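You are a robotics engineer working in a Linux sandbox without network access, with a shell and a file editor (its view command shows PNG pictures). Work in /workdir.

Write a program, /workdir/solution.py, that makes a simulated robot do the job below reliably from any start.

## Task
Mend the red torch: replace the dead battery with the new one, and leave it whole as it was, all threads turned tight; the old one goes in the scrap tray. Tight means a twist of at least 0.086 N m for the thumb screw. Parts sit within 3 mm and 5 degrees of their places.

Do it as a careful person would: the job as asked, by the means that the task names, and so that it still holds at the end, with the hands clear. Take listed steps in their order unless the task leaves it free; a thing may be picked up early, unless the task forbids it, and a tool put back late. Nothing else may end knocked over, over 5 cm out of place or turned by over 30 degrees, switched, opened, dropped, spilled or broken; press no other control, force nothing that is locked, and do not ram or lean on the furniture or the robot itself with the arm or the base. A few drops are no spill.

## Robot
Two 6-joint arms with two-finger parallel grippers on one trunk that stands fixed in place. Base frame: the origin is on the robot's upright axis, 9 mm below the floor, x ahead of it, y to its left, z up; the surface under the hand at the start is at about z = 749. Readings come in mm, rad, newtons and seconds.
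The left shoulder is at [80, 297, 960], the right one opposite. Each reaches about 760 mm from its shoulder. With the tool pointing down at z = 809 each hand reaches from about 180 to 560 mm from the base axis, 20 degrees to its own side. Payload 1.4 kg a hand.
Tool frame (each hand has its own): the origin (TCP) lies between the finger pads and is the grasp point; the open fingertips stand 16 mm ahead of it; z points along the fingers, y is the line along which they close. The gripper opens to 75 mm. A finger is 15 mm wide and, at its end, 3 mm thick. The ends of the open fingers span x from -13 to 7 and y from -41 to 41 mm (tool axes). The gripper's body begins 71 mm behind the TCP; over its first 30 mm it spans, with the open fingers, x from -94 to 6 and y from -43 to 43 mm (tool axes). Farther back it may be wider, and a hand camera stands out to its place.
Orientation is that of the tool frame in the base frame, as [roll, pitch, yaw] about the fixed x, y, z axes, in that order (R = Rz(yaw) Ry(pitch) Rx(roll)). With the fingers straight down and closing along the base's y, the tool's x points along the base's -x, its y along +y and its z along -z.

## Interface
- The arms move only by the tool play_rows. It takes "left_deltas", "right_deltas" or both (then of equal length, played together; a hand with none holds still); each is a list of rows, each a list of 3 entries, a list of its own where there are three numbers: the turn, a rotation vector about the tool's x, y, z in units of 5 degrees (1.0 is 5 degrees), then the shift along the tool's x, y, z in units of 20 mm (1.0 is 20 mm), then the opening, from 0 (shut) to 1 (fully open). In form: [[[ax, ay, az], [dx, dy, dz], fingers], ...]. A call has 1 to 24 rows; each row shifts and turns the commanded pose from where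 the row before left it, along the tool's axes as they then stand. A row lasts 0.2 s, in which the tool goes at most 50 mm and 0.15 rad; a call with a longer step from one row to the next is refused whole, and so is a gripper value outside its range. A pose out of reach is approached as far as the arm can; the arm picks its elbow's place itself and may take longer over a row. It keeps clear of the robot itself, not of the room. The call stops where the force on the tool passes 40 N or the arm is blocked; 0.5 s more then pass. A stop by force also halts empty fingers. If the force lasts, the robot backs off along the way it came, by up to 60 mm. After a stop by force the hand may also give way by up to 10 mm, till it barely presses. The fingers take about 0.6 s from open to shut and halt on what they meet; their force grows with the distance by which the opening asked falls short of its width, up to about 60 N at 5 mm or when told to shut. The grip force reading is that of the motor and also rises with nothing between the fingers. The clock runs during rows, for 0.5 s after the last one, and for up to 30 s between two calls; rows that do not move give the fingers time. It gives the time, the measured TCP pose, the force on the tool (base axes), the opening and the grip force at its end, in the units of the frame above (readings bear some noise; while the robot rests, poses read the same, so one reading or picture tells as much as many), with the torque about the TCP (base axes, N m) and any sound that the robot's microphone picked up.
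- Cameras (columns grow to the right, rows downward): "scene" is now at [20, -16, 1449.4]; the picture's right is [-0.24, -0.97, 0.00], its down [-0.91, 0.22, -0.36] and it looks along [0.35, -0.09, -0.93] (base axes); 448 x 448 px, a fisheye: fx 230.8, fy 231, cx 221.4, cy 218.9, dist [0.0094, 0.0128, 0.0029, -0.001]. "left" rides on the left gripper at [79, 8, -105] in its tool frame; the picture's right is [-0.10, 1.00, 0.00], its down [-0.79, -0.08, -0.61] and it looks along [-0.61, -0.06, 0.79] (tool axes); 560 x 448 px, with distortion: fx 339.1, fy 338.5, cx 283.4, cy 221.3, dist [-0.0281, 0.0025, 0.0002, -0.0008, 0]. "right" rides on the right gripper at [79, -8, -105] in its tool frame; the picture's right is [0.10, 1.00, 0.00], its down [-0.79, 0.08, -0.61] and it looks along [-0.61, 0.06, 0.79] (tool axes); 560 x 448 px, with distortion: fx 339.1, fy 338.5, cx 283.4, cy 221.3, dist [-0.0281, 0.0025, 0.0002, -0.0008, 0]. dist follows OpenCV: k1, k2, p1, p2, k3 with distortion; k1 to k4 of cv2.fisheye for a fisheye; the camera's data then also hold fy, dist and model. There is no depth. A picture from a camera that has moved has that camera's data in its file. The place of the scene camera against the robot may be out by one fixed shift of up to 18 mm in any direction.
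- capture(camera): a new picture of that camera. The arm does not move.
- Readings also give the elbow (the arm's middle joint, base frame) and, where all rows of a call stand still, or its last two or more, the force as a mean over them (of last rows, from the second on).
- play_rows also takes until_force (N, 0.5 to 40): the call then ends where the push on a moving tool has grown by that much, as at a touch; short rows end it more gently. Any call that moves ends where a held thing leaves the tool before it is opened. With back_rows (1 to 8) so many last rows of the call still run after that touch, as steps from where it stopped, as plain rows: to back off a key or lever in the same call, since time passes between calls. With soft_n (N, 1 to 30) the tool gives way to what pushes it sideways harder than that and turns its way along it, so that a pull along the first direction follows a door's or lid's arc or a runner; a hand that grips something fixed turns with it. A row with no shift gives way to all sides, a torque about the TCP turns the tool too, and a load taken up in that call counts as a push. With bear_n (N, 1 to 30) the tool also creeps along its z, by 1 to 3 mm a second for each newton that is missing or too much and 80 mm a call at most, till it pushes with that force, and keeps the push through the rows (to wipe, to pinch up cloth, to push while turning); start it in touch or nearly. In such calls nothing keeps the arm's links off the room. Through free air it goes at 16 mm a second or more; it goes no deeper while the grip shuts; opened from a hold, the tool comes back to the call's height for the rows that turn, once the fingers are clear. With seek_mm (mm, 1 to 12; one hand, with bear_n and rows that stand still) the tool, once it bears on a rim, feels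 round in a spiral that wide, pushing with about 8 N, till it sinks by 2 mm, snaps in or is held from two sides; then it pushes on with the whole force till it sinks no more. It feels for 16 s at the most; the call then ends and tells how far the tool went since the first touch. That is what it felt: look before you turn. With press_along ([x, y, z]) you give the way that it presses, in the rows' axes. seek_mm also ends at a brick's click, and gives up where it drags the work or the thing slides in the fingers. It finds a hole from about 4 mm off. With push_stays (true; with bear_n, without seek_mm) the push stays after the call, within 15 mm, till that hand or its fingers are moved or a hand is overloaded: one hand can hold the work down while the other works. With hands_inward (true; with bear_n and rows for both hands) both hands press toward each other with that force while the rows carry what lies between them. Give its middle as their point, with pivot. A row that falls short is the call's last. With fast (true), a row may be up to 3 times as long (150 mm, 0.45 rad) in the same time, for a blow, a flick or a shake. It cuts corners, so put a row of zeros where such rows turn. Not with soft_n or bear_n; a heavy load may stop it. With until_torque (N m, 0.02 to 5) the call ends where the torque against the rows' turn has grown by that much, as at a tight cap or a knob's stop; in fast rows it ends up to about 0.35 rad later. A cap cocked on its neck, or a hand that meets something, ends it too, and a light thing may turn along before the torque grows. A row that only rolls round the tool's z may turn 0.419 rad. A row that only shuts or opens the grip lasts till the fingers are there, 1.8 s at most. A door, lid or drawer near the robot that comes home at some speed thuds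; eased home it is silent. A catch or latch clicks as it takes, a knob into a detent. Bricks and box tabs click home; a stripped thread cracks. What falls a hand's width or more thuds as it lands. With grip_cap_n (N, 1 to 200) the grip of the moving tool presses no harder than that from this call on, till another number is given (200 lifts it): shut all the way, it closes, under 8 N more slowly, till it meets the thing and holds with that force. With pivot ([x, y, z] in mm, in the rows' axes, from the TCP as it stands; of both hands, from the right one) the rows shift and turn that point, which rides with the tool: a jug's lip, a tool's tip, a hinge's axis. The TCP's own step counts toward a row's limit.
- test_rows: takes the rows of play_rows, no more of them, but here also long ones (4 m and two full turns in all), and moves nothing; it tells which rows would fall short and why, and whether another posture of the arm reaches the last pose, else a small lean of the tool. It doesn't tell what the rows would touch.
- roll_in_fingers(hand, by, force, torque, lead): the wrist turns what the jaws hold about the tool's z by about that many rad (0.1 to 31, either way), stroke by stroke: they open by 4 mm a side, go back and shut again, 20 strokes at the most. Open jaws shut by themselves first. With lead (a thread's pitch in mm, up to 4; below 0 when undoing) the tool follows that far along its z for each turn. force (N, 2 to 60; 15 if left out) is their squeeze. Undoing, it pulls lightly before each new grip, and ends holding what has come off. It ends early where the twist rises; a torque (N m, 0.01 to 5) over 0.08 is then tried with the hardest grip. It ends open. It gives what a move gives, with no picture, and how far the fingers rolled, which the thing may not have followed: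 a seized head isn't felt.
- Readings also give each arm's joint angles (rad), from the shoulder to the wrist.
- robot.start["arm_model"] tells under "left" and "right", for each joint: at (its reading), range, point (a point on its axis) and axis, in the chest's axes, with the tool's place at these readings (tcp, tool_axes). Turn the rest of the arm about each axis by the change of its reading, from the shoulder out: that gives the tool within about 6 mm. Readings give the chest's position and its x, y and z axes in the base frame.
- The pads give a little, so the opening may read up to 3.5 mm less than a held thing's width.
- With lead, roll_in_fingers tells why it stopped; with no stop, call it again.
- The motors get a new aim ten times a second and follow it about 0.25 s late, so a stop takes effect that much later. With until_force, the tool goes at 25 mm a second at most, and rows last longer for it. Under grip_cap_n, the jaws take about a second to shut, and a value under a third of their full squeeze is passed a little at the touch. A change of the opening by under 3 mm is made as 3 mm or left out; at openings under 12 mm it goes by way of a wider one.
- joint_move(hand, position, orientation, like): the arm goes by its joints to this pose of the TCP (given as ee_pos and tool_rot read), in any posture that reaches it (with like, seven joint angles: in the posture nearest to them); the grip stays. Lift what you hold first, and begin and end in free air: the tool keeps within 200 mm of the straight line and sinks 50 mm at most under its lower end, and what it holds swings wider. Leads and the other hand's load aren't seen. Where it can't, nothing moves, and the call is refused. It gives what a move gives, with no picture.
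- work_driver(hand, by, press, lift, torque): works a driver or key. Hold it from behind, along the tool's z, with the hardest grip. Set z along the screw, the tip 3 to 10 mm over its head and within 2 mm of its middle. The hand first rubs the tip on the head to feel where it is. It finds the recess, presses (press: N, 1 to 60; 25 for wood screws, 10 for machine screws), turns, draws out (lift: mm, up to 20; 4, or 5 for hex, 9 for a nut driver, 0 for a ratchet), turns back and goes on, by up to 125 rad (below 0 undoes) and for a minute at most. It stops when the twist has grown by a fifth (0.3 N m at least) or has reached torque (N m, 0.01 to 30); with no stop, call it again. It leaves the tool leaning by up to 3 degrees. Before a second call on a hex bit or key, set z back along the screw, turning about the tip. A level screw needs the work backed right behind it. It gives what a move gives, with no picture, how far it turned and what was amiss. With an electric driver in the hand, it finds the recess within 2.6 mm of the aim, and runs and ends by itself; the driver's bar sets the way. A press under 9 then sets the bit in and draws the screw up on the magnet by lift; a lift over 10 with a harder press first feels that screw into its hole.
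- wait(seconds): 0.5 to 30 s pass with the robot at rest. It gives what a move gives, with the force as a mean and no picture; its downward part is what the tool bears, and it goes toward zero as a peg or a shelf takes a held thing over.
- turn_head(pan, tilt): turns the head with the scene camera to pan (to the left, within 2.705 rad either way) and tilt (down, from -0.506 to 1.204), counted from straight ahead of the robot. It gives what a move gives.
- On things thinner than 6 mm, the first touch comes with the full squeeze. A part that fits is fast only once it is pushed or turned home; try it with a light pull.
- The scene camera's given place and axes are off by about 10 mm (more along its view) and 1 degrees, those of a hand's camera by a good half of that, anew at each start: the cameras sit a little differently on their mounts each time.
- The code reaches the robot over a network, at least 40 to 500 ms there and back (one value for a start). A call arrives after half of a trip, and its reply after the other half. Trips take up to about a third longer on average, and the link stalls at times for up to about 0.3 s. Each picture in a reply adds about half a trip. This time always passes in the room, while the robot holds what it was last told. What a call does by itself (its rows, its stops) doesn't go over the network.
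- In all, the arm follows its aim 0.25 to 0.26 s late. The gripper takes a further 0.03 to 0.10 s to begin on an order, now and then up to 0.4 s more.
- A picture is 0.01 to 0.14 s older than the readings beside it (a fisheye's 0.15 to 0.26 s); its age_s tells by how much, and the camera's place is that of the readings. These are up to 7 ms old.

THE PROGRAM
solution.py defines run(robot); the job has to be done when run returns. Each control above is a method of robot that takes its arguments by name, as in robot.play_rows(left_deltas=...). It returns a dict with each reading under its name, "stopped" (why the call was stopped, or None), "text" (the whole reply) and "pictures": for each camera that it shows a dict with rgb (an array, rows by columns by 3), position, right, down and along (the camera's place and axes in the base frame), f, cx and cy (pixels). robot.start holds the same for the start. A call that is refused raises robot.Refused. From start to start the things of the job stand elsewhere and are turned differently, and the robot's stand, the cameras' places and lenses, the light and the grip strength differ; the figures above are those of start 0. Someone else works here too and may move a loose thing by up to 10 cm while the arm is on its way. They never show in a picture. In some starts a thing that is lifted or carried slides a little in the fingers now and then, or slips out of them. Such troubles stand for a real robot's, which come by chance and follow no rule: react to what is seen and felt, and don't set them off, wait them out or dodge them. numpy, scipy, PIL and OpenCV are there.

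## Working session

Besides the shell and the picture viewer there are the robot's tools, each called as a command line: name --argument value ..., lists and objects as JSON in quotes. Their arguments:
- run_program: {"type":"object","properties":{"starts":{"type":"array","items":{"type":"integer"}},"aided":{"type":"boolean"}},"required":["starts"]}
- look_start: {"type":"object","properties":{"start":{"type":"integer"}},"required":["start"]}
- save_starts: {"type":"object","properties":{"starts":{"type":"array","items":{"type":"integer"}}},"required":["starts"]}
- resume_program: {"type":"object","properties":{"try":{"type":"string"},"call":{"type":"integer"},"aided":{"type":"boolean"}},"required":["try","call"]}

Start 0 reads:
clock: 0.0
left_ee_pos: [305.9, 249.4, 1015.4]
left_tool_rot: [-3.139, -0.002, -3.14]
left_wrist_force: [0.0, 0.0, 0.2]
left_moment: [-0.01, 0.0, 0.02]
left_opening: 75.0
left_grip_force: 0.0
left_joint angles: [0.171, 0.093, 0.0, 1.588, 1.463, 1.567, 0.173]
left_elbow: [103.9, 292.2, 1223.1]
right_ee_pos: [269.5, -40.7, 992.3]
right_tool_rot: [3.142, -0.002, 3.142]
right_wrist_force: [-0.9, 0.7, -0.2]
right_moment: [-0.01, -0.01, 0.0]
right_opening: 75.0
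right_grip_force: 0.0
right_joint angles: [0.796, 0.356, 0.0, 1.354, 1.433, 1.569, 0.796]
right_elbow: [138.0, -220.1, 1207.1]
chest position: [-0.0, 0.1, 960.1]
chest axes: [[1.0, 0.0, 0.0], [0.0, 1.0, 0.0], [0.0, 0.0, 1.0]]
head pan, tilt: [-0.237, 1.201]
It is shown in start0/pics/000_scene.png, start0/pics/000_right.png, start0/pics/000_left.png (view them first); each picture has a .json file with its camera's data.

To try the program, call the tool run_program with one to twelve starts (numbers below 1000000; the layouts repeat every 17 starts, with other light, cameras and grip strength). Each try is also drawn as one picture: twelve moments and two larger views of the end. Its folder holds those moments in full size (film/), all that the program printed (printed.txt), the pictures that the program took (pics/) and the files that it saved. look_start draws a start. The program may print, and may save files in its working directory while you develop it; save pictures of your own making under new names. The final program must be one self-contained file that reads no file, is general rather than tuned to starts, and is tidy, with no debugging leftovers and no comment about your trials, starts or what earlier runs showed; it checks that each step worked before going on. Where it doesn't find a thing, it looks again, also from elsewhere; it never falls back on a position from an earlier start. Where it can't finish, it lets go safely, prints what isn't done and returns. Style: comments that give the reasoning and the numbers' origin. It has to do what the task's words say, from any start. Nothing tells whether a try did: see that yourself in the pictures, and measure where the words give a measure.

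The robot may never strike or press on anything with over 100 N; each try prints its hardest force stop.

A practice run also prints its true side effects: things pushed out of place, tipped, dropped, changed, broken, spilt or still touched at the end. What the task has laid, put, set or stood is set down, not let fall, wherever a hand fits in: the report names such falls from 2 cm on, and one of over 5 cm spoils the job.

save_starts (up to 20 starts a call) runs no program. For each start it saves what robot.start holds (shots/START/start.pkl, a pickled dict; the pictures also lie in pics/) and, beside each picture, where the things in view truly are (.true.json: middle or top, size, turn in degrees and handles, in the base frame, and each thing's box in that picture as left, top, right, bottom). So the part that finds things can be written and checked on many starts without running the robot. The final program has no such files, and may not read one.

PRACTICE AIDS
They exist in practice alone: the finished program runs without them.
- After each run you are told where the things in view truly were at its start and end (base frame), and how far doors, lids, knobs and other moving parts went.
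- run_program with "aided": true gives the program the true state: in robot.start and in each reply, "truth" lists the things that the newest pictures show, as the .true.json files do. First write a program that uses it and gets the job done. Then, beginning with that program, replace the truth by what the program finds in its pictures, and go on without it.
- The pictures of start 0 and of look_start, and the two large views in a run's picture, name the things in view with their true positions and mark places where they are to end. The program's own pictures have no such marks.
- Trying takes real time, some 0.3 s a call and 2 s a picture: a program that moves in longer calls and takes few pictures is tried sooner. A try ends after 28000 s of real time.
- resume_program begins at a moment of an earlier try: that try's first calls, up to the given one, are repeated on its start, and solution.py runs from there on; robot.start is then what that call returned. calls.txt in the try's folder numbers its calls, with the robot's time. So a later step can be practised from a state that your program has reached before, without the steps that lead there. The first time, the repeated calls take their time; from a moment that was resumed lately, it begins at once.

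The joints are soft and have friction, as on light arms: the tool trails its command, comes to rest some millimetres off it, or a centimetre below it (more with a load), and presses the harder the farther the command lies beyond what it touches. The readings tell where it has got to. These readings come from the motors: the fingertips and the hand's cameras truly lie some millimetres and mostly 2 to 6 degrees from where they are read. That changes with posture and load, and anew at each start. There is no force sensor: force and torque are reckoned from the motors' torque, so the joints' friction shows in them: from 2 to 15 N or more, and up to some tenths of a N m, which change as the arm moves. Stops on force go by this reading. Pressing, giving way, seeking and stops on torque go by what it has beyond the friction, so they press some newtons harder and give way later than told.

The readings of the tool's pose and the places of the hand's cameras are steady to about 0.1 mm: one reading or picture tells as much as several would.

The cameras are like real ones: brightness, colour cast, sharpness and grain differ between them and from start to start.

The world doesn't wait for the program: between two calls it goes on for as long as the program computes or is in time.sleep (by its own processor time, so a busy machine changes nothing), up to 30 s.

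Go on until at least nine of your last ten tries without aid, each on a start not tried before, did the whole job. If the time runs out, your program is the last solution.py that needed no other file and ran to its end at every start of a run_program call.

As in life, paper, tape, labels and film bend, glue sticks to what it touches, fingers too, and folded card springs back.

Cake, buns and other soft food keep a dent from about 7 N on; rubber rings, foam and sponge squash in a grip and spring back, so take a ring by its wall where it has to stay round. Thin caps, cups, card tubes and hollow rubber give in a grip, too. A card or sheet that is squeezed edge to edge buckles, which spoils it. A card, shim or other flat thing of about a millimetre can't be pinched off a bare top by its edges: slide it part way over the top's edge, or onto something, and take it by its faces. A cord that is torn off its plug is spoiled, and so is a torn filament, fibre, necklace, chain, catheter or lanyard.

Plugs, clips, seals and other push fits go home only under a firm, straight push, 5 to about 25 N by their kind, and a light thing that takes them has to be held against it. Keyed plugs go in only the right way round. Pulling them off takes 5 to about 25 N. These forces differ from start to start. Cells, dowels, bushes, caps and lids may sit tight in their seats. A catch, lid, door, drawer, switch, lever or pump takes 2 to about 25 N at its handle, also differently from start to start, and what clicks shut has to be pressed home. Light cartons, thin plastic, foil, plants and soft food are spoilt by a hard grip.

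```bash
cd /workdir && ls -laR . | head -50 && cat start0/pics/*.json; nproc; free -g; python3 -c "import cv2, scipy, numpy; print(cv2.__version__, scipy.__version__, numpy.__version__)"; pip list 2>/dev/null
```

```text
.:
total 16
drwxr-xr-x  4 agent agent 4096 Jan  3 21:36 .
drwxr-xr-x 22 root  root  4096 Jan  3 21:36 ..
drwxr-xr-x  2 agent agent 4096 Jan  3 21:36 pics
drwxr-xr-x  3 agent agent 4096 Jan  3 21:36 start0

./pics:
total 8
drwxr-xr-x 2 agent agent 4096 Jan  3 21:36 .
drwxr-xr-x 4 agent agent 4096 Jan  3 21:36 ..

./start0:
total 12
drwxr-xr-x 3 agent agent 4096 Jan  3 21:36 .
drwxr-xr-x 4 agent agent 4096 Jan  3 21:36 ..
drwxr-xr-x 2 agent agent 4096 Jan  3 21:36 pics

./start0/pics:
total 884
drwxr-xr-x 2 agent agent   4096 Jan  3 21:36 .
drwxr-xr-x 3 agent agent   4096 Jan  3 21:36 ..
-rw-r--r-- 1 agent agent    275 Jan  1  1970 000_left.json
-rw-r--r-- 1 agent agent 300446 Jan  1  1970 000_left.png
-rw-r--r-- 1 agent agent    275 Jan  1  1970 000_right.json
-rw-r--r-- 1 agent agent 318494 Jan  1  1970 000_right.png
-rw-r--r-- 1 agent agent    270 Jan  1  1970 000_scene.json
-rw-r--r-- 1 agent agent 258516 Jan  1  1970 000_scene.png
{"position": [226.8, 256.5, 1119.1], "right": [0.094, 0.9955, -0.0024], "down": [0.7882, -0.073, 0.6111], "along": [0.6082, -0.0594, -0.7916], "f": 339.1, "cx": 283.4, "cy": 221.3, "fy": 338.5, "dist": [-0.0281, 0.0025, 0.0002, -0.0008, 0], "model": "radial", "age_s": 0.029}{"position": [190.2, -48.5, 1097.5], "right": [-0.0994, 0.9951, -0.0005], "down": [0.7882, 0.079, 0.6103], "along": [0.6074, 0.0602, -0.7921], "f": 339.1, "cx": 283.4, "cy": 221.3, "fy": 338.5, "dist": [-0.0281, 0.0025, 0.0002, -0.0008, 0], "model": "radial", "age_s": 0.026}{"position": [20.0, -16.0, 1449.4], "right": [-0.2359, -0.9718, 0.0], "down": [-0.9057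, 0.2199, -0.3624], "along": [0.3521, -0.0855, -0.932], "f": 230.8, "cx": 221.4, "cy": 218.9, "fy": 231.0, "dist": [0.0094, 0.0128, 0.0029, -0.001], "model": "fisheye", "age_s": 0.174}2
               total        used        free      shared  buff/cache   available
Mem:               3           0           3           0           0           3
Swap:              0           0           0
4.12.0 1.16.1 2.3.5
```

View /workdir/start0/pics/000_scene.png

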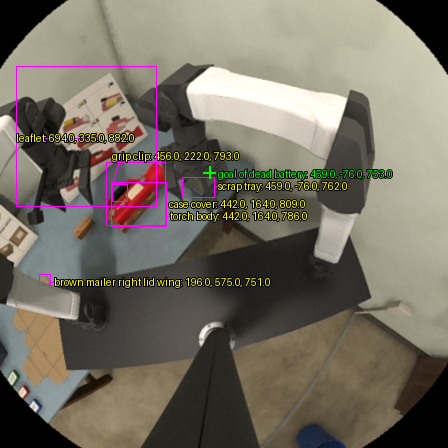

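View /workdir/start0/pics/000_right.png

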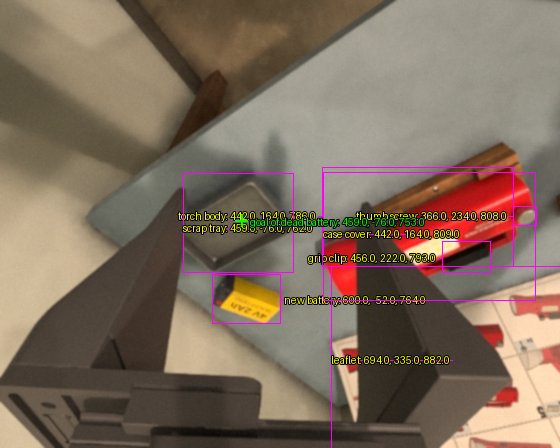

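View /workdir/start0/pics/000_left.png

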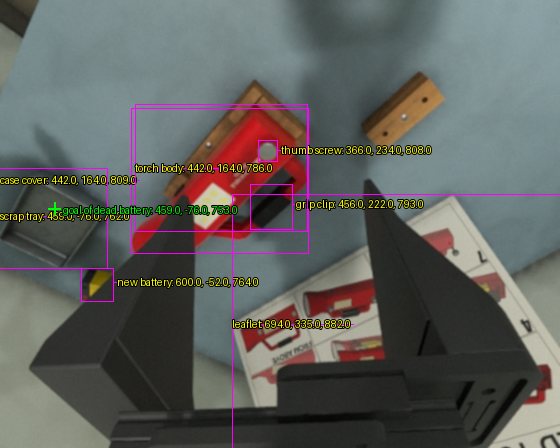

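save_starts --starts '[0,1,2,3,4,5,6,7,8,9,10,11,12,13,14,15,16]'

```text
shots/0: start.pkl, pics/000_scene.true.json, pics/000_right.true.json, pics/000_left.true.json
shots/1: start.pkl, pics/000_scene.true.json, pics/000_right.true.json, pics/000_left.true.json
shots/2: start.pkl, pics/000_scene.true.json, pics/000_right.true.json, pics/000_left.true.json
shots/3: start.pkl, pics/000_scene.true.json, pics/000_right.true.json, pics/000_left.true.json
shots/4: start.pkl, pics/000_scene.true.json, pics/000_right.true.json, pics/000_left.true.json
shots/5: start.pkl, pics/000_scene.true.json, pics/000_right.true.json, pics/000_left.true.json
shots/6: start.pkl, pics/000_scene.true.json, pics/000_right.true.json, pics/000_left.true.json
shots/7: start.pkl, pics/000_scene.true.json, pics/000_right.true.json, pics/000_left.true.json
shots/8: start.pkl, pics/000_scene.true.json, pics/000_right.true.json, pics/000_left.true.json
shots/9: start.pkl, pics/000_scene.true.json, pics/000_right.true.json, pics/000_left.true.json
shots/10: start.pkl, pics/000_scene.true.json, pics/000_right.true.json, pics/000_left.true.json
shots/11: start.pkl, pics/000_scene.true.json, pics/000_right.true.json, pics/000_left.true.json
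shots/12: start.pkl, pics/000_scene.true.json, pics/000_right.true.json, pics/000_left.true.json
shots/13: start.pkl, pics/000_scene.true.json, pics/000_right.true.json, pics/000_left.true.json
shots/14: start.pkl, pics/000_scene.true.json, pics/000_right.true.json, pics/000_left.true.json
shots/15: start.pkl, pics/000_scene.true.json, pics/000_right.true.json, pics/000_left.true.json
shots/16: start.pkl, pics/000_scene.true.json, pics/000_right.true.json, pics/000_left.true.json
```

look_start --start 1

```text
clock: 0.0
left_ee_pos: [323.7, 223.9, 974.6]
left_tool_rot: [-3.138, -0.009, -3.14]
left_wrist_force: [0.4, 0.5, 0.8]
left_moment: [-0.02, 0.02, 0.0]
left_opening: 74.9
left_grip_force: 0.1
left_joint angles: [0.239, 0.178, 0.0, 1.655, 1.318, 1.564, 0.241]
left_elbow: [125.0, 284.1, 1219.9]
right_ee_pos: [262.6, -72.1, 997.4]
right_tool_rot: [3.142, 0.0, -3.14]
right_wrist_force: [0.3, -0.1, -0.2]
right_moment: [0.03, -0.01, 0.01]
right_opening: 74.9
right_grip_force: 0.2
right_joint angles: [0.745, 0.248, 0.0, 1.477, 1.417, 1.571, 0.744]
right_elbow: [122.0, -243.0, 1215.9]
chest position: [-0.1, 0.2, 960.0]
chest axes: [[1.0, 0.0, 0.0], [0.0, 1.0, 0.0], [0.0, 0.0, 1.0]]
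head pan, tilt: [0.257, 0.904]
pictures: runs/002_start1/pics/000_scene.png, runs/002_start1/pics/000_right.png, runs/002_start1/pics/000_left.png
```

```bash
cd /workdir && ls shots/0/pics; cat shots/0/pics/*.true.json; echo; python3 -c "
import pickle
d=pickle.load(open('shots/0/start.pkl','rb'))
for k,v in d.items():
    if k=='pictures':
        for c,p in v.items(): print(c,{a:(b if a!='rgb' else b.shape) for a,b in p.items()})
    else: print(k,':',v)
"
```

```text
000_left.json
000_left.png
000_left.true.json
000_right.json
000_right.png
000_right.true.json
000_scene.json
000_scene.png
000_scene.true.json
{"time_s": 0.0, "things": [{"name": "new battery", "centre": [600.0, -52.0, 764.0], "size": [94.0, 44.0, 30.0], "yaw": -117.0, "tilt": 0, "foot_top_z": [749.0, 779.0], "box": [81, 268, 113, 301]}, {"name": "case cover", "centre": [442.0, 164.0, 809.0], "size": [228.0, 107.0, 39.0], "yaw": -51.0, "tilt": 0, "foot_top_z": [789.0, 828.0], "box": [131, 108, 308, 253]}, {"name": "grip clip", "centre": [456.0, 222.0, 793.0], "size": [52.0, 18.0, 22.0], "yaw": -51.0, "tilt": 0, "foot_top_z": [782.0, 804.0], "box": [250, 184, 292, 229]}, {"name": "thumb screw", "centre": [366.0, 234.0, 808.0], "size": [18.0, 18.0, 45.0], "yaw": -51.0, "tilt": 0, "foot_top_z": [785.0, 830.0], "box": [258, 140, 277, 161]}, {"name": "scrap tray", "top": [459.0, -76.0, 753.0], "size": [125.0, 80.0], "yaw": -51.0}, {"name": "torch body", "centre": [442.0, 164.0, 786.0], "size": [228.0, 107.0, 72.0], "yaw": -51.0, "tilt": 0, "foot_top_z": [750.0, 822.0], "box": [135, 104, 307, 231]}, {"name": "scrap tray", "centre": [459.0, -76.0, 762.0], "size": [135.0, 90.0, 25.0], "yaw": -51.0, "tilt": 0, "foot_top_z": [749.0, 774.0], "box": [-2, 168, 107, 268]}, {"name": "leaflet", "centre": [694.0, 335.0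, 882.0], "size": [420.0, 193.0, 265.0], "yaw": -57.0, "tilt": 0, "foot_top_z": [749.0, 1015.0], "box": [232, 194, 574, 455]}, {"name": "brown mailer right lid wing", "centre": [196.0, 575.0, 751.0], "handles": [[218.0, 564.0, 751.0]], "moves": "turns", "axis": [-0.77, -0.63, 0.0], "pivot": [180.0, 592.0, 751.0], "now": 0.0, "shut_open": [90.0, 0.0]}]}{"time_s": 0.0, "things": [{"name": "new battery", "centre": [600.0, -52.0, 764.0], "size": [94.0, 44.0, 30.0], "yaw": -117.0, "tilt": 0, "foot_top_z": [749.0, 779.0], "box": [212, 274, 280, 323]}, {"name": "case cover", "centre": [442.0, 164.0, 809.0], "size": [228.0, 107.0, 39.0], "yaw": -51.0, "tilt": 0, "foot_top_z": [789.0, 828.0], "box": [323, 172, 535, 300]}, {"name": "grip clip", "centre": [456.0, 222.0, 793.0], "size": [52.0, 18.0, 22.0], "yaw": -51.0, "tilt": 0, "foot_top_z": [782.0, 804.0], "box": [442, 241, 490, 272]}, {"name": "thumb screw", "centre": [366.0, 234.0, 808.0], "size": [18.0, 18.0, 45.0], "yaw": -51.0, "tilt": 0, "foot_top_z": [785.0, 830.0], "box": [513, 206, 536, 225]}, {"name": "scrap tray", "top": [459.0, -76.0, 753.0], "size": [125.0, 80.0], "yaw": -51.0}, {"name": "torch body", "centre": [442.0, 164.0, 786.0], "size": [228.0, 107.0, 72.0], "yaw": -51.0, "tilt": 0, "foot_top_z": [750.0, 822.0], "box": [322, 167, 513, 266]}, {"name": "scrap tray", "centre": [459.0, -76.0, 762.0], "size": [135.0, 90.0, 25.0], "yaw": -51.0, "tilt": 0, "foot_top_z": [749.0, 774.0], "box": [183, 173, 293, 272]}, {"name": "leaflet", "centre": [694.0, 335.0, 882.0], "size": [420.0, 193.0, 265.0], "yaw": -57.0, "tilt": 0, "foot_top_z": [749.0, 1015.0], "box": [331, 266, 574, 454]}, {"name": "brown mailer right lid wing", "centre": [196.0, 575.0, 751.0], "handles": [[218.0, 564.0, 751.0]], "moves": "turns", "axis": [-0.77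, -0.63, 0.0], "pivot": [180.0, 592.0, 751.0], "now": 0.0, "shut_open": [90.0, 0.0]}]}{"time_s": 0.0, "things": [{"name": "new battery", "centre": [600.0, -52.0, 764.0], "size": [94.0, 44.0, 30.0], "yaw": -117.0, "tilt": 0, "foot_top_z": [749.0, 779.0]}, {"name": "case cover", "centre": [442.0, 164.0, 809.0], "size": [228.0, 107.0, 39.0], "yaw": -51.0, "tilt": 0, "foot_top_z": [789.0, 828.0], "box": [106, 162, 165, 225]}, {"name": "grip clip", "centre": [456.0, 222.0, 793.0], "size": [52.0, 18.0, 22.0], "yaw": -51.0, "tilt": 0, "foot_top_z": [782.0, 804.0], "box": [112, 184, 127, 201]}, {"name": "thumb screw", "centre": [366.0, 234.0, 808.0], "size": [18.0, 18.0, 45.0], "yaw": -51.0, "tilt": 0, "foot_top_z": [785.0, 830.0]}, {"name": "scrap tray", "top": [459.0, -76.0, 753.0], "size": [125.0, 80.0], "yaw": -51.0}, {"name": "torch body", "centre": [442.0, 164.0, 786.0], "size": [228.0, 107.0, 72.0], "yaw": -51.0, "tilt": 0, "foot_top_z": [750.0, 822.0], "box": [111, 182, 166, 226]}, {"name": "scrap tray", "centre": [459.0, -76.0, 762.0], "size": [135.0, 90.0, 25.0], "yaw": -51.0, "tilt": 0, "foot_top_z": [749.0, 774.0], "box": [182, 177, 214, 197]}, {"name": "leaflet", "centre": [694.0, 335.0, 882.0], "size": [420.0, 193.0, 265.0], "yaw": -57.0, "tilt": 0, "foot_top_z": [749.0, 1015.0], "box": [16, 66, 156, 206]}, {"name": "brown mailer right lid wing", "centre": [196.0, 575.0, 751.0], "handles": [[218.0, 564.0, 751.0]], "moves": "turns", "axis": [-0.77, -0.63, 0.0], "pivot": [180.0, 592.0, 751.0], "now": 0.0, "shut_open": [90.0, 0.0], "box": [39, 274, 50, 285]}]}
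stopped : None
text : clock: 0.0
left_ee_pos: [305.9, 249.4, 1015.4]
left_tool_rot: [-3.139, -0.002, -3.14]
left_wrist_force: [0.0, 0.0, 0.2]
left_moment: [-0.01, 0.0, 0.02]
left_opening: 75.0
left_grip_force: 0.0
left_joint angles: [0.171, 0.093, 0.0, 1.588, 1.463, 1.567, 0.173]
left_elbow: [103.9, 292.2, 1223.1]
right_ee_pos: [269.5, -40.7, 992.3]
right_tool_rot: [3.142, -0.002, 3.142]
right_wrist_force: [-0.9, 0.7, -0.2]
right_moment: [-0.01, -0.01, 0.0]
right_opening: 75.0
right_grip_force: 0.0
right_joint angles: [0.796, 0.356, 0.0, 1.354, 1.433, 1.569, 0.796]
right_elbow: [138.0, -220.1, 1207.1]
chest position: [-0.0, 0.1, 960.1]
chest axes: [[1.0, 0.0, 0.0], [0.0, 1.0, 0.0], [0.0, 0.0, 1.0]]
head pan, tilt: [-0.237, 1.201]
clock : 0.0
left_ee_pos : [305.9, 249.4, 1015.4]
left_tool_rot : [-3.139, -0.002, -3.14]
left_wrist_force : [0.0, 0.0, 0.2]
left_moment : [-0.01, 0.0, 0.02]
left_opening : 75.0
left_grip_force : 0.0
left_joint angles : [0.171, 0.093, 0.0, 1.588, 1.463, 1.567, 0.173]
left_elbow : [103.9, 292.2, 1223.1]
right_ee_pos : [269.5, -40.7, 992.3]
right_tool_rot : [3.142, -0.002, 3.142]
right_wrist_force : [-0.9, 0.7, -0.2]
right_moment : [-0.01, -0.01, 0.0]
right_opening : 75.0
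right_grip_force : 0.0
right_joint angles : [0.796, 0.356, 0.0, 1.354, 1.433, 1.569, 0.796]
right_elbow : [138.0, -220.1, 1207.1]
chest position : [-0.0, 0.1, 960.1]
chest axes : [[1.0, 0.0, 0.0], [0.0, 1.0, 0.0], [0.0, 0.0, 1.0]]
head pan, tilt : [-0.237, 1.201]
scene {'position': array([  20. ,  -16. , 1449.4]), 'right': array([-0.2359, -0.9718,  0.    ]), 'down': array([-0.9057,  0.2199, -0.3624]), 'along': array([ 0.3521, -0.0855, -0.932 ]), 'f': 230.8, 'cx': 221.4, 'cy': 218.9, 'fy': 231.0, 'dist': array([ 0.0094,  0.0128,  0.0029, -0.001 ]), 'model': 'fisheye', 'age_s': 0.174, 'rgb': (448, 448, 3)}
right {'position': array([ 190.2,  -48.5, 1097.5]), 'right': array([-9.940e-02,  9.951e-01, -5.000e-04]), 'down': array([0.7882, 0.079 , 0.6103]), 'along': array([ 0.6074,  0.0602, -0.7921]), 'f': 339.1, 'cx': 283.4, 'cy': 221.3, 'fy': 338.5, 'dist': array([-0.0281,  0.0025,  0.0002, -0.0008,  0.    ]), 'model': 'radial', 'age_s': 0.026, 'rgb': (448, 560, 3)}
left {'position': array([ 226.8,  256.5, 1119.1]), 'right': array([ 0.094 ,  0.9955, -0.0024]), 'down': array([ 0.7882, -0.073 ,  0.6111]), 'along': array([ 0.6082, -0.0594, -0.7916]), 'f': 339.1, 'cx': 283.4, 'cy': 221.3, 'fy': 338.5, 'dist': array([-0.0281,  0.0025,  0.0002, -0.0008,  0.    ]), 'model': 'radial', 'age_s': 0.029, 'rgb': (448, 560, 3)}
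arm_model : {'left': {'at': [0.17087, 0.0925, 0.00017, 1.5886, 1.46189, 1.56765, 0.17296], 'range': [[-2.58309, 3.01942], [-1.53589, 2.05949], [0.0, 0.0], [0.03491, 3.05433], [-1.53589, 1.53589], [0.03491, 3.10669], [-2.05949, 2.05949]], 'point': [[60.0, 300.0, -40.9], [79.7, 296.6, 0.0], [79.7, 296.6, 0.0], [103.7, 292.4, 262.9], [350.2, 249.9, 295.6], [389.0, 243.2, 221.5], [350.0, 249.9, 186.3]], 'axis': [[0.0, 0.0, -1.0], [0.17, 0.9854, 0.0], [0.0, 0.0, 0.0], [0.17, 0.9854, 0.0], [0.17, 0.9854, 0.0], [0.9854, -0.17, -0.0013], [0.0018, 0.0029, 1.0]], 'slides': [False, False, False, False, False, False, False], 'tcp': [305.8, 249.4, 55.3], 'tool_axes': [[-1.0, -0.0021, 0.0018], [-0.0021, 1.0, -0.0029], [-0.0018, -0.0029, -1.0]]}, 'right': {'at': [0.7957, 0.35657, 0.0, 1.35472, 1.43239, 1.5694, 0.79517], 'range': [[-2.58309, 3.01942], [-1.53589, 2.05949], [0.0, 0.0], [0.03491, 3.05433], [-1.53589, 1.53589], [0.03491, 3.10669], [-2.05949, 2.05949]], 'point': [[60.0, -300.0, -40.9], [74.0, -285.7, 0.0], [74.0, -285.7, 0.0], [138.4, -219.9, 247.4], [314.1, -40.6, 272.5], [341.6, -12.5, 198.4], [313.9, -40.7, 163.2]], 'axis': [[0.0, 0.0, 1.0], [-0.7144, 0.6997, 0.0], [0.0, 0.0, 0.0], [-0.7144, 0.6997, 0.0], [-0.7144, 0.6997, 0.0], [-0.6997, -0.7144, 0.0021], [-0.0025, -0.0005, -1.0]], 'slides': [False, False, False, False, False, False, False], 'tcp': [269.6, -40.8, 32.3], 'tool_axes': [[-1.0, -0.0006, 0.0025], [-0.0006, 1.0, -0.0005], [-0.0025, -0.0005, -1.0]]}}
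```

View /workdir/runs/002_start1/pics/000_scene.png

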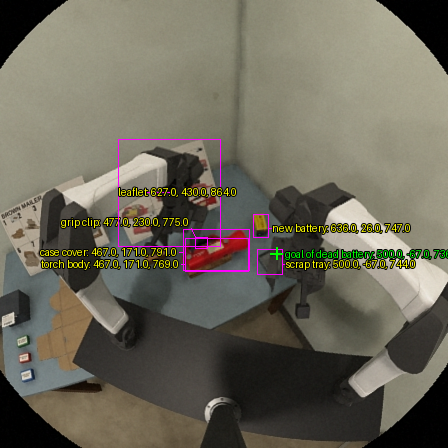

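```bash
cd /workdir && mkdir -p dev && cat > dev/list.py <<'E'
import json,pickle,numpy as np,cv2,sys
for s in range(17):
    T={}
    for c in ('scene','left','right'):
        for t in json.load(open(f'shots/{s}/pics/000_{c}.true.json'))['things']:
            if 'centre' in t: T[t['name']]=t
    d=pickle.load(open(f'shots/{s}/start.pkl','rb'))
    print('==',s,d['left_ee_pos'],d['right_ee_pos'],d['head pan, tilt'], d['chest position'])
    for n,t in sorted(T.items()):
        print('   ',n,t['centre'],t.get('size'),t.get('yaw'),t.get('tilt'),t.get('foot_top_z'))
for c in ('scene','left','right'):
    ims=[pickle.load(open(f'shots/{s}/start.pkl','rb'))['pictures'][c]['rgb'] for s in range(17)]
    for k,(a,b) in enumerate(((0,9),(9,17))):
        L=ims[a:b]; L=L+[L[0]*0]*(9-len(L))
        cv2.imwrite(f'dev/m_{c}{k}.png',np.vstack([np.hstack(L[i*3:i*3+3]) for i in range(3)])[...,::-1])
E
python3 dev/list.py
```

```text
== 0 [305.9, 249.4, 1015.4] [269.5, -40.7, 992.3] [-0.237, 1.201] [-0.0, 0.1, 960.1]
    brown mailer right lid wing [196.0, 575.0, 751.0] None None None None
    case cover [442.0, 164.0, 809.0] [228.0, 107.0, 39.0] -51.0 0 [789.0, 828.0]
    grip clip [456.0, 222.0, 793.0] [52.0, 18.0, 22.0] -51.0 0 [782.0, 804.0]
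    leaflet [694.0, 335.0, 882.0] [420.0, 193.0, 265.0] -57.0 0 [749.0, 1015.0]
    new battery [600.0, -52.0, 764.0] [94.0, 44.0, 30.0] -117.0 0 [749.0, 779.0]
    scrap tray [459.0, -76.0, 762.0] [135.0, 90.0, 25.0] -51.0 0 [749.0, 774.0]
    thumb screw [366.0, 234.0, 808.0] [18.0, 18.0, 45.0] -51.0 0 [785.0, 830.0]
    torch body [442.0, 164.0, 786.0] [228.0, 107.0, 72.0] -51.0 0 [750.0, 822.0]
== 1 [323.7, 223.9, 974.6] [262.6, -72.1, 997.4] [0.257, 0.904] [-0.1, 0.2, 960.0]
    case cover [467.0, 171.0, 791.0] [228.0, 107.0, 39.0] -47.0 0 [772.0, 811.0]
    grip clip [477.0, 230.0, 775.0] [52.0, 18.0, 22.0] -47.0 0 [764.0, 786.0]
    leaflet [627.0, 430.0, 864.0] [420.0, 193.0, 265.0] -44.0 0 [732.0, 997.0]
    new battery [636.0, 26.0, 747.0] [94.0, 44.0, 30.0] -160.0 0 [732.0, 762.0]
    scrap tray [500.0, -67.0, 744.0] [135.0, 90.0, 25.0] -47.0 0 [732.0, 757.0]
    thumb screw [484.0, 132.0, 790.0] [18.0, 18.0, 45.0] -47.0 0 [768.0, 813.0]
    torch body [467.0, 171.0, 769.0] [228.0, 107.0, 72.0] -47.0 0 [733.0, 804.0]
== 2 [251.0, 473.3, 985.9] [261.3, -79.9, 987.0] [-0.346, 1.201] [0.0, 0.0, 960.0]
    brown mailer front wall [-44.0, 317.0, 746.0] None None None None
    brown mailer left back ear [-12.0, 508.0, 746.0] None None None None
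    brown mailer left lid wing [48.0, 565.0, 746.0] None None None None
    brown mailer lid [119.0, 502.0, 746.0] None None None None
    brown mailer right inner wall [149.0, 257.0, 746.0] None None None None
    brown mailer right lid wing [191.0, 439.0, 746.0] None None None None
    brown mailer tuck flap [171.0, 561.0, 746.0] None None None None
    case cover [500.0, 73.0, 804.0] [228.0, 107.0, 39.0] -41.0 0 [784.0, 823.0]
    grip clip [504.0, 133.0, 787.0] [52.0, 18.0, 22.0] -41.0 0 [776.0, 798.0]
    leaflet [285.0, 714.0, 877.0] [420.0, 193.0, 265.0] -41.0 0 [744.0, 1009.0]
    new battery [685.0, -13.0, 759.0] [94.0, 44.0, 30.0] -2.0 0 [744.0, 774.0]
    scrap tray [555.0, -161.0, 757.0] [135.0, 90.0, 25.0] -41.0 0 [744.0, 769.0]
    thumb screw [520.0, 36.0, 803.0] [18.0, 18.0, 45.0] -41.0 0 [780.0, 825.0]
    torch body [500.0, 73.0, 781.0] [228.0, 107.0, 72.0] -41.0 0 [745.0, 817.0]
== 3 [283.8, 275.1, 989.5] [270.6, -24.9, 989.0] [-0.11, 0.648] [0.0, -0.2, 960.0]
    brown mailer [-23.0, 473.0, 748.0] [166.0, 103.0, 3.0] -42.0 0 [746.0, 749.0]
    brown mailer back wall [33.0, 535.0, 748.0] None None None None
    brown mailer lid [87.0, 596.0, 748.0] None None None None
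    brown mailer right lid wing [158.0, 532.0, 748.0] None None None None
    case cover [464.0, 163.0, 806.0] [228.0, 107.0, 39.0] -42.0 0 [786.0, 825.0]
    grip clip [469.0, 223.0, 789.0] [52.0, 18.0, 22.0] -42.0 0 [778.0, 800.0]
    new battery [609.0, 179.0, 761.0] [94.0, 44.0, 30.0] -48.0 0 [746.0, 776.0]
    scrap tray [517.0, -71.0, 759.0] [135.0, 90.0, 25.0] -42.0 0 [746.0, 771.0]
    thumb screw [378.0, 220.0, 805.0] [18.0, 18.0, 45.0] -42.0 0 [782.0, 827.0]
    torch body [464.0, 163.0, 783.0] [228.0, 107.0, 72.0] -42.0 0 [747.0, 819.0]
== 4 [302.4, 142.3, 985.7] [261.2, -80.2, 985.0] [-0.222, 1.201] [-0.3, 0.2, 960.2]
    brown mailer right lid wing [213.0, 455.0, 744.0] None None None None
    case cover [490.0, 64.0, 802.0] [228.0, 107.0, 39.0] -46.0 0 [782.0, 821.0]
    grip clip [500.0, 123.0, 785.0] [52.0, 18.0, 22.0] -46.0 0 [774.0, 796.0]
    new battery [650.0, -77.0, 757.0] [94.0, 44.0, 30.0] 52.0 0 [742.0, 772.0]
    scrap tray [525.0, -174.0, 755.0] [135.0, 90.0, 25.0] -46.0 0 [742.0, 767.0]
    thumb screw [507.0, 25.0, 801.0] [18.0, 18.0, 45.0] -46.0 0 [778.0, 823.0]
    torch body [490.0, 64.0, 779.0] [228.0, 107.0, 72.0] -46.0 0 [743.0, 815.0]
== 5 [327.2, 292.4, 978.5] [272.3, -10.1, 1001.3] [-0.213, 1.201] [-0.0, -0.1, 959.9]
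    brown mailer right lid wing [75.0, 542.0, 738.0] None None None None
    case cover [395.0, 186.0, 796.0] [228.0, 107.0, 39.0] -40.0 0 [776.0, 815.0]
    grip clip [398.0, 245.0, 779.0] [52.0, 18.0, 22.0] -40.0 0 [768.0, 790.0]
    leaflet [510.0, 438.0, 869.0] [420.0, 193.0, 265.0] -51.0 0 [736.0, 1002.0]
    new battery [649.0, 103.0, 751.0] [94.0, 44.0, 30.0] 139.0 0 [736.0, 766.0]
    scrap tray [533.0, 21.0, 749.0] [135.0, 90.0, 25.0] 24.0 0 [736.0, 761.0]
    thumb screw [417.0, 149.0, 795.0] [18.0, 18.0, 45.0] -40.0 0 [772.0, 817.0]
    torch body [395.0, 186.0, 773.0] [228.0, 107.0, 72.0] -40.0 0 [737.0, 809.0]
== 6 [253.1, 99.4, 1030.9] [302.0, -140.2, 980.5] [-0.201, 1.201] [-0.1, 0.3, 960.0]
    brown mailer right lid wing [205.0, 431.0, 739.0] None None None None
    case cover [473.0, 34.0, 797.0] [228.0, 107.0, 39.0] -47.0 0 [777.0, 816.0]
    grip clip [483.0, 92.0, 781.0] [52.0, 18.0, 22.0] -47.0 0 [770.0, 792.0]
    new battery [681.0, 5.0, 752.0] [94.0, 44.0, 30.0] -63.0 0 [737.0, 767.0]
    scrap tray [502.0, -205.0, 750.0] [135.0, 90.0, 25.0] -47.0 0 [737.0, 762.0]
    thumb screw [489.0, -6.0, 796.0] [18.0, 18.0, 45.0] -47.0 0 [773.0, 818.0]
    torch body [473.0, 34.0, 774.0] [228.0, 107.0, 72.0] -47.0 0 [738.0, 810.0]
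== 7 [254.2, 467.3, 1007.6] [315.1, -108.2, 986.9] [-0.178, 1.126] [-0.1, -0.0, 960.2]
    brown mailer [-38.0, 412.0, 745.0] [166.0, 103.0, 3.0] -45.0 0 [744.0, 747.0]
    brown mailer back wall [21.0, 470.0, 745.0] None None None None
    brown mailer left back ear [-52.0, 542.0, 745.0] None None None None
    brown mailer left lid wing [12.0, 595.0, 745.0] None None None None
    brown mailer lid [79.0, 527.0, 745.0] None None None None
    brown mailer tuck flap [134.0, 582.0, 745.0] None None None None
    case cover [427.0, 72.0, 803.0] [228.0, 107.0, 39.0] -45.0 0 [784.0, 823.0]
    grip clip [436.0, 131.0, 787.0] [52.0, 18.0, 22.0] -45.0 0 [776.0, 798.0]
    leaflet [616.0, 268.0, 876.0] [420.0, 193.0, 265.0] -57.0 0 [744.0, 1009.0]
    new battery [569.0, -100.0, 759.0] [94.0, 44.0, 30.0] -81.0 0 [744.0, 774.0]
    scrap tray [465.0, -166.0, 756.0] [135.0, 90.0, 25.0] -45.0 0 [744.0, 769.0]
    thumb screw [445.0, 33.0, 802.0] [18.0, 18.0, 45.0] -45.0 0 [780.0, 825.0]
    torch body [427.0, 72.0, 781.0] [228.0, 107.0, 72.0] -45.0 0 [745.0, 816.0]
== 8 [294.1, 261.7, 980.6] [271.9, -9.8, 981.0] [0.745, 1.134] [-0.1, 0.0, 960.0]
    case cover [386.0, 132.0, 797.0] [228.0, 107.0, 39.0] -44.0 0 [778.0, 817.0]
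    grip clip [393.0, 191.0, 781.0] [52.0, 18.0, 22.0] -44.0 0 [770.0, 792.0]
    leaflet [603.0, 346.0, 871.0] [420.0, 193.0, 265.0] -47.0 0 [738.0, 1003.0]
    new battery [467.0, 218.0, 753.0] [94.0, 44.0, 30.0] -5.0 0 [738.0, 768.0]
    scrap tray [581.0, -4.0, 750.0] [135.0, 90.0, 25.0] -3.0 0 [738.0, 763.0]
    thumb screw [405.0, 94.0, 796.0] [18.0, 18.0, 45.0] -44.0 0 [774.0, 819.0]
    torch body [386.0, 132.0, 775.0] [228.0, 107.0, 72.0] -44.0 0 [739.0, 810.0]
== 9 [343.9, 197.7, 974.4] [307.0, -128.0, 974.5] [-0.267, 0.763] [-0.0, 0.1, 960.0]
    case cover [398.0, 102.0, 791.0] [228.0, 107.0, 39.0] -51.0 0 [771.0, 810.0]
    grip clip [412.0, 160.0, 774.0] [52.0, 18.0, 22.0] -51.0 0 [763.0, 785.0]
    leaflet [606.0, 300.0, 864.0] [420.0, 193.0, 265.0] -37.0 0 [731.0, 997.0]
    new battery [558.0, -87.0, 746.0] [94.0, 44.0, 30.0] 80.0 0 [731.0, 761.0]
    scrap tray [414.0, -138.0, 744.0] [135.0, 90.0, 25.0] -51.0 0 [731.0, 756.0]
    thumb screw [412.0, 62.0, 790.0] [18.0, 18.0, 45.0] -51.0 0 [767.0, 812.0]
    torch body [398.0, 102.0, 768.0] [228.0, 107.0, 72.0] -51.0 0 [732.0, 804.0]
== 10 [300.7, 395.2, 982.0] [283.8, -273.2, 983.9] [0.169, 1.201] [-0.0, -0.1, 960.0]
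    brown mailer [299.0, 469.0, 742.0] [166.0, 103.0, 3.0] -84.0 0 [740.0, 743.0]
    brown mailer back wall [382.0, 478.0, 742.0] None None None None
    brown mailer front wall [217.0, 460.0, 742.0] None None None None
    brown mailer lid [462.0, 486.0, 742.0] None None None None
    brown mailer right back ear [391.0, 376.0, 742.0] None None None None
    brown mailer right front ear [228.0, 359.0, 742.0] None None None None
    brown mailer right inner wall [318.0, 286.0, 742.0] None None None None
    brown mailer right lid wing [472.0, 392.0, 742.0] None None None None
    brown mailer right outer wall [311.0, 355.0, 742.0] None None None None
    brown mailer right wall top [314.0, 320.0, 742.0] None None None None
    case cover [451.0, -87.0, 800.0] [228.0, 107.0, 39.0] -84.0 0 [780.0, 819.0]
    grip clip [495.0, -46.0, 784.0] [52.0, 18.0, 22.0] -84.0 0 [773.0, 795.0]
    new battery [633.0, -301.0, 755.0] [94.0, 44.0, 30.0] -145.0 0 [740.0, 770.0]
    scrap tray [333.0, -297.0, 753.0] [135.0, 90.0, 25.0] -84.0 0 [740.0, 765.0]
    thumb screw [426.0, 13.0, 799.0] [18.0, 18.0, 45.0] -84.0 0 [776.0, 821.0]
== 11 [319.2, 231.3, 977.9] [270.0, -28.5, 977.9] [0.012, 1.189] [0.0, 0.0, 960.0]
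    brown mailer right inner wall [161.0, 383.0, 736.0] None None None None
    brown mailer right lid wing [232.0, 556.0, 736.0] None None None None
    case cover [479.0, 145.0, 794.0] [228.0, 107.0, 39.0] -50.0 0 [775.0, 814.0]
    grip clip [492.0, 203.0, 778.0] [52.0, 18.0, 22.0] -50.0 0 [767.0, 789.0]
    leaflet [669.0, 395.0, 868.0] [420.0, 193.0, 265.0] -45.0 0 [735.0, 1000.0]
    new battery [648.0, 61.0, 750.0] [94.0, 44.0, 30.0] 60.0 0 [735.0, 765.0]
    scrap tray [496.0, -95.0, 747.0] [135.0, 90.0, 25.0] -50.0 0 [735.0, 760.0]
    thumb screw [403.0, 215.0, 793.0] [18.0, 18.0, 45.0] -50.0 0 [771.0, 816.0]
    torch body [479.0, 145.0, 772.0] [228.0, 107.0, 72.0] -50.0 0 [736.0, 807.0]
== 12 [291.7, 162.2, 1010.2] [313.1, -107.4, 982.2] [-0.45, 0.997] [-0.1, -0.0, 960.1]
    brown mailer right inner wall [156.0, 276.0, 741.0] None None None None
    brown mailer right lid wing [212.0, 454.0, 741.0] None None None None
    case cover [491.0, 65.0, 799.0] [228.0, 107.0, 39.0] -46.0 0 [780.0, 819.0]
    grip clip [500.0, 124.0, 783.0] [52.0, 18.0, 22.0] -46.0 0 [772.0, 794.0]
    new battery [689.0, -47.0, 755.0] [94.0, 44.0, 30.0] 102.0 0 [740.0, 770.0]
    scrap tray [528.0, -173.0, 752.0] [135.0, 90.0, 25.0] -46.0 0 [740.0, 765.0]
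    thumb screw [410.0, 128.0, 798.0] [18.0, 18.0, 45.0] -46.0 0 [776.0, 821.0]
    torch body [491.0, 65.0, 776.0] [228.0, 107.0, 72.0] -46.0 0 [741.0, 812.0]
== 13 [298.7, 146.0, 1020.2] [310.8, -118.4, 973.8] [-0.579, 0.977] [-0.1, -0.1, 960.0]
    brown mailer right lid wing [171.0, 437.0, 732.0] None None None None
    case cover [478.0, 69.0, 790.0] [228.0, 107.0, 39.0] -42.0 0 [770.0, 809.0]
    grip clip [483.0, 128.0, 774.0] [52.0, 18.0, 22.0] -42.0 0 [763.0, 785.0]
    new battery [717.0, 6.0, 745.0] [94.0, 44.0, 30.0] 4.0 0 [730.0, 760.0]
    scrap tray [532.0, -166.0, 743.0] [135.0, 90.0, 25.0] -42.0 0 [730.0, 755.0]
    thumb screw [392.0, 126.0, 789.0] [18.0, 18.0, 45.0] -42.0 0 [766.0, 811.0]
    torch body [478.0, 69.0, 767.0] [228.0, 107.0, 72.0] -42.0 0 [731.0, 803.0]
== 14 [331.8, 213.4, 982.0] [264.9, -67.8, 982.8] [0.642, 1.18] [-0.1, -0.1, 960.0]
    case cover [472.0, 124.0, 798.0] [228.0, 107.0, 39.0] -42.0 0 [779.0, 818.0]
    grip clip [477.0, 183.0, 782.0] [52.0, 18.0, 22.0] -42.0 0 [771.0, 793.0]
    leaflet [701.0, 262.0, 872.0] [420.0, 193.0, 265.0] -27.0 0 [739.0, 1004.0]
    new battery [679.0, -26.0, 754.0] [94.0, 44.0, 30.0] 146.0 0 [739.0, 769.0]
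    scrap tray [524.0, -111.0, 751.0] [135.0, 90.0, 25.0] -42.0 0 [739.0, 764.0]
    thumb screw [387.0, 182.0, 797.0] [18.0, 18.0, 45.0] -42.0 0 [775.0, 820.0]
    torch body [472.0, 124.0, 776.0] [228.0, 107.0, 72.0] -42.0 0 [740.0, 811.0]
== 15 [251.8, 107.7, 1032.0] [296.8, -154.1, 1009.7] [0.049, 1.077] [-0.0, 0.0, 960.0]
    brown mailer right lid wing [182.0, 418.0, 737.0] None None None None
    case cover [505.0, 65.0, 795.0] [228.0, 107.0, 39.0] -39.0 0 [775.0, 814.0]
    grip clip [507.0, 124.0, 779.0] [52.0, 18.0, 22.0] -39.0 0 [768.0, 790.0]
    new battery [661.0, -97.0, 750.0] [94.0, 44.0, 30.0] -56.0 0 [735.0, 765.0]
    scrap tray [570.0, -167.0, 748.0] [135.0, 90.0, 25.0] -39.0 0 [735.0, 760.0]
    thumb screw [528.0, 28.0, 794.0] [18.0, 18.0, 45.0] -39.0 0 [771.0, 816.0]
    torch body [505.0, 65.0, 772.0] [228.0, 107.0, 72.0] -39.0 0 [736.0, 808.0]
== 16 [313.9, 238.5, 985.8] [264.6, -65.4, 986.1] [0.314, 1.0] [-0.0, 0.1, 960.0]
    case cover [450.0, 148.0, 802.0] [228.0, 107.0, 39.0] -38.0 0 [783.0, 822.0]
    grip clip [452.0, 208.0, 786.0] [52.0, 18.0, 22.0] -38.0 0 [775.0, 797.0]
    leaflet [612.0, 400.0, 876.0] [420.0, 193.0, 265.0] -42.0 0 [743.0, 1008.0]
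    new battery [642.0, 160.0, 758.0] [94.0, 44.0, 30.0] 121.0 0 [743.0, 773.0]
    scrap tray [518.0, -83.0, 755.0] [135.0, 90.0, 25.0] -38.0 0 [743.0, 768.0]
    thumb screw [361.0, 200.0, 801.0] [18.0, 18.0, 45.0] -38.0 0 [779.0, 824.0]
    torch body [450.0, 148.0, 780.0] [228.0, 107.0, 72.0] -38.0 0 [744.0, 815.0]
```

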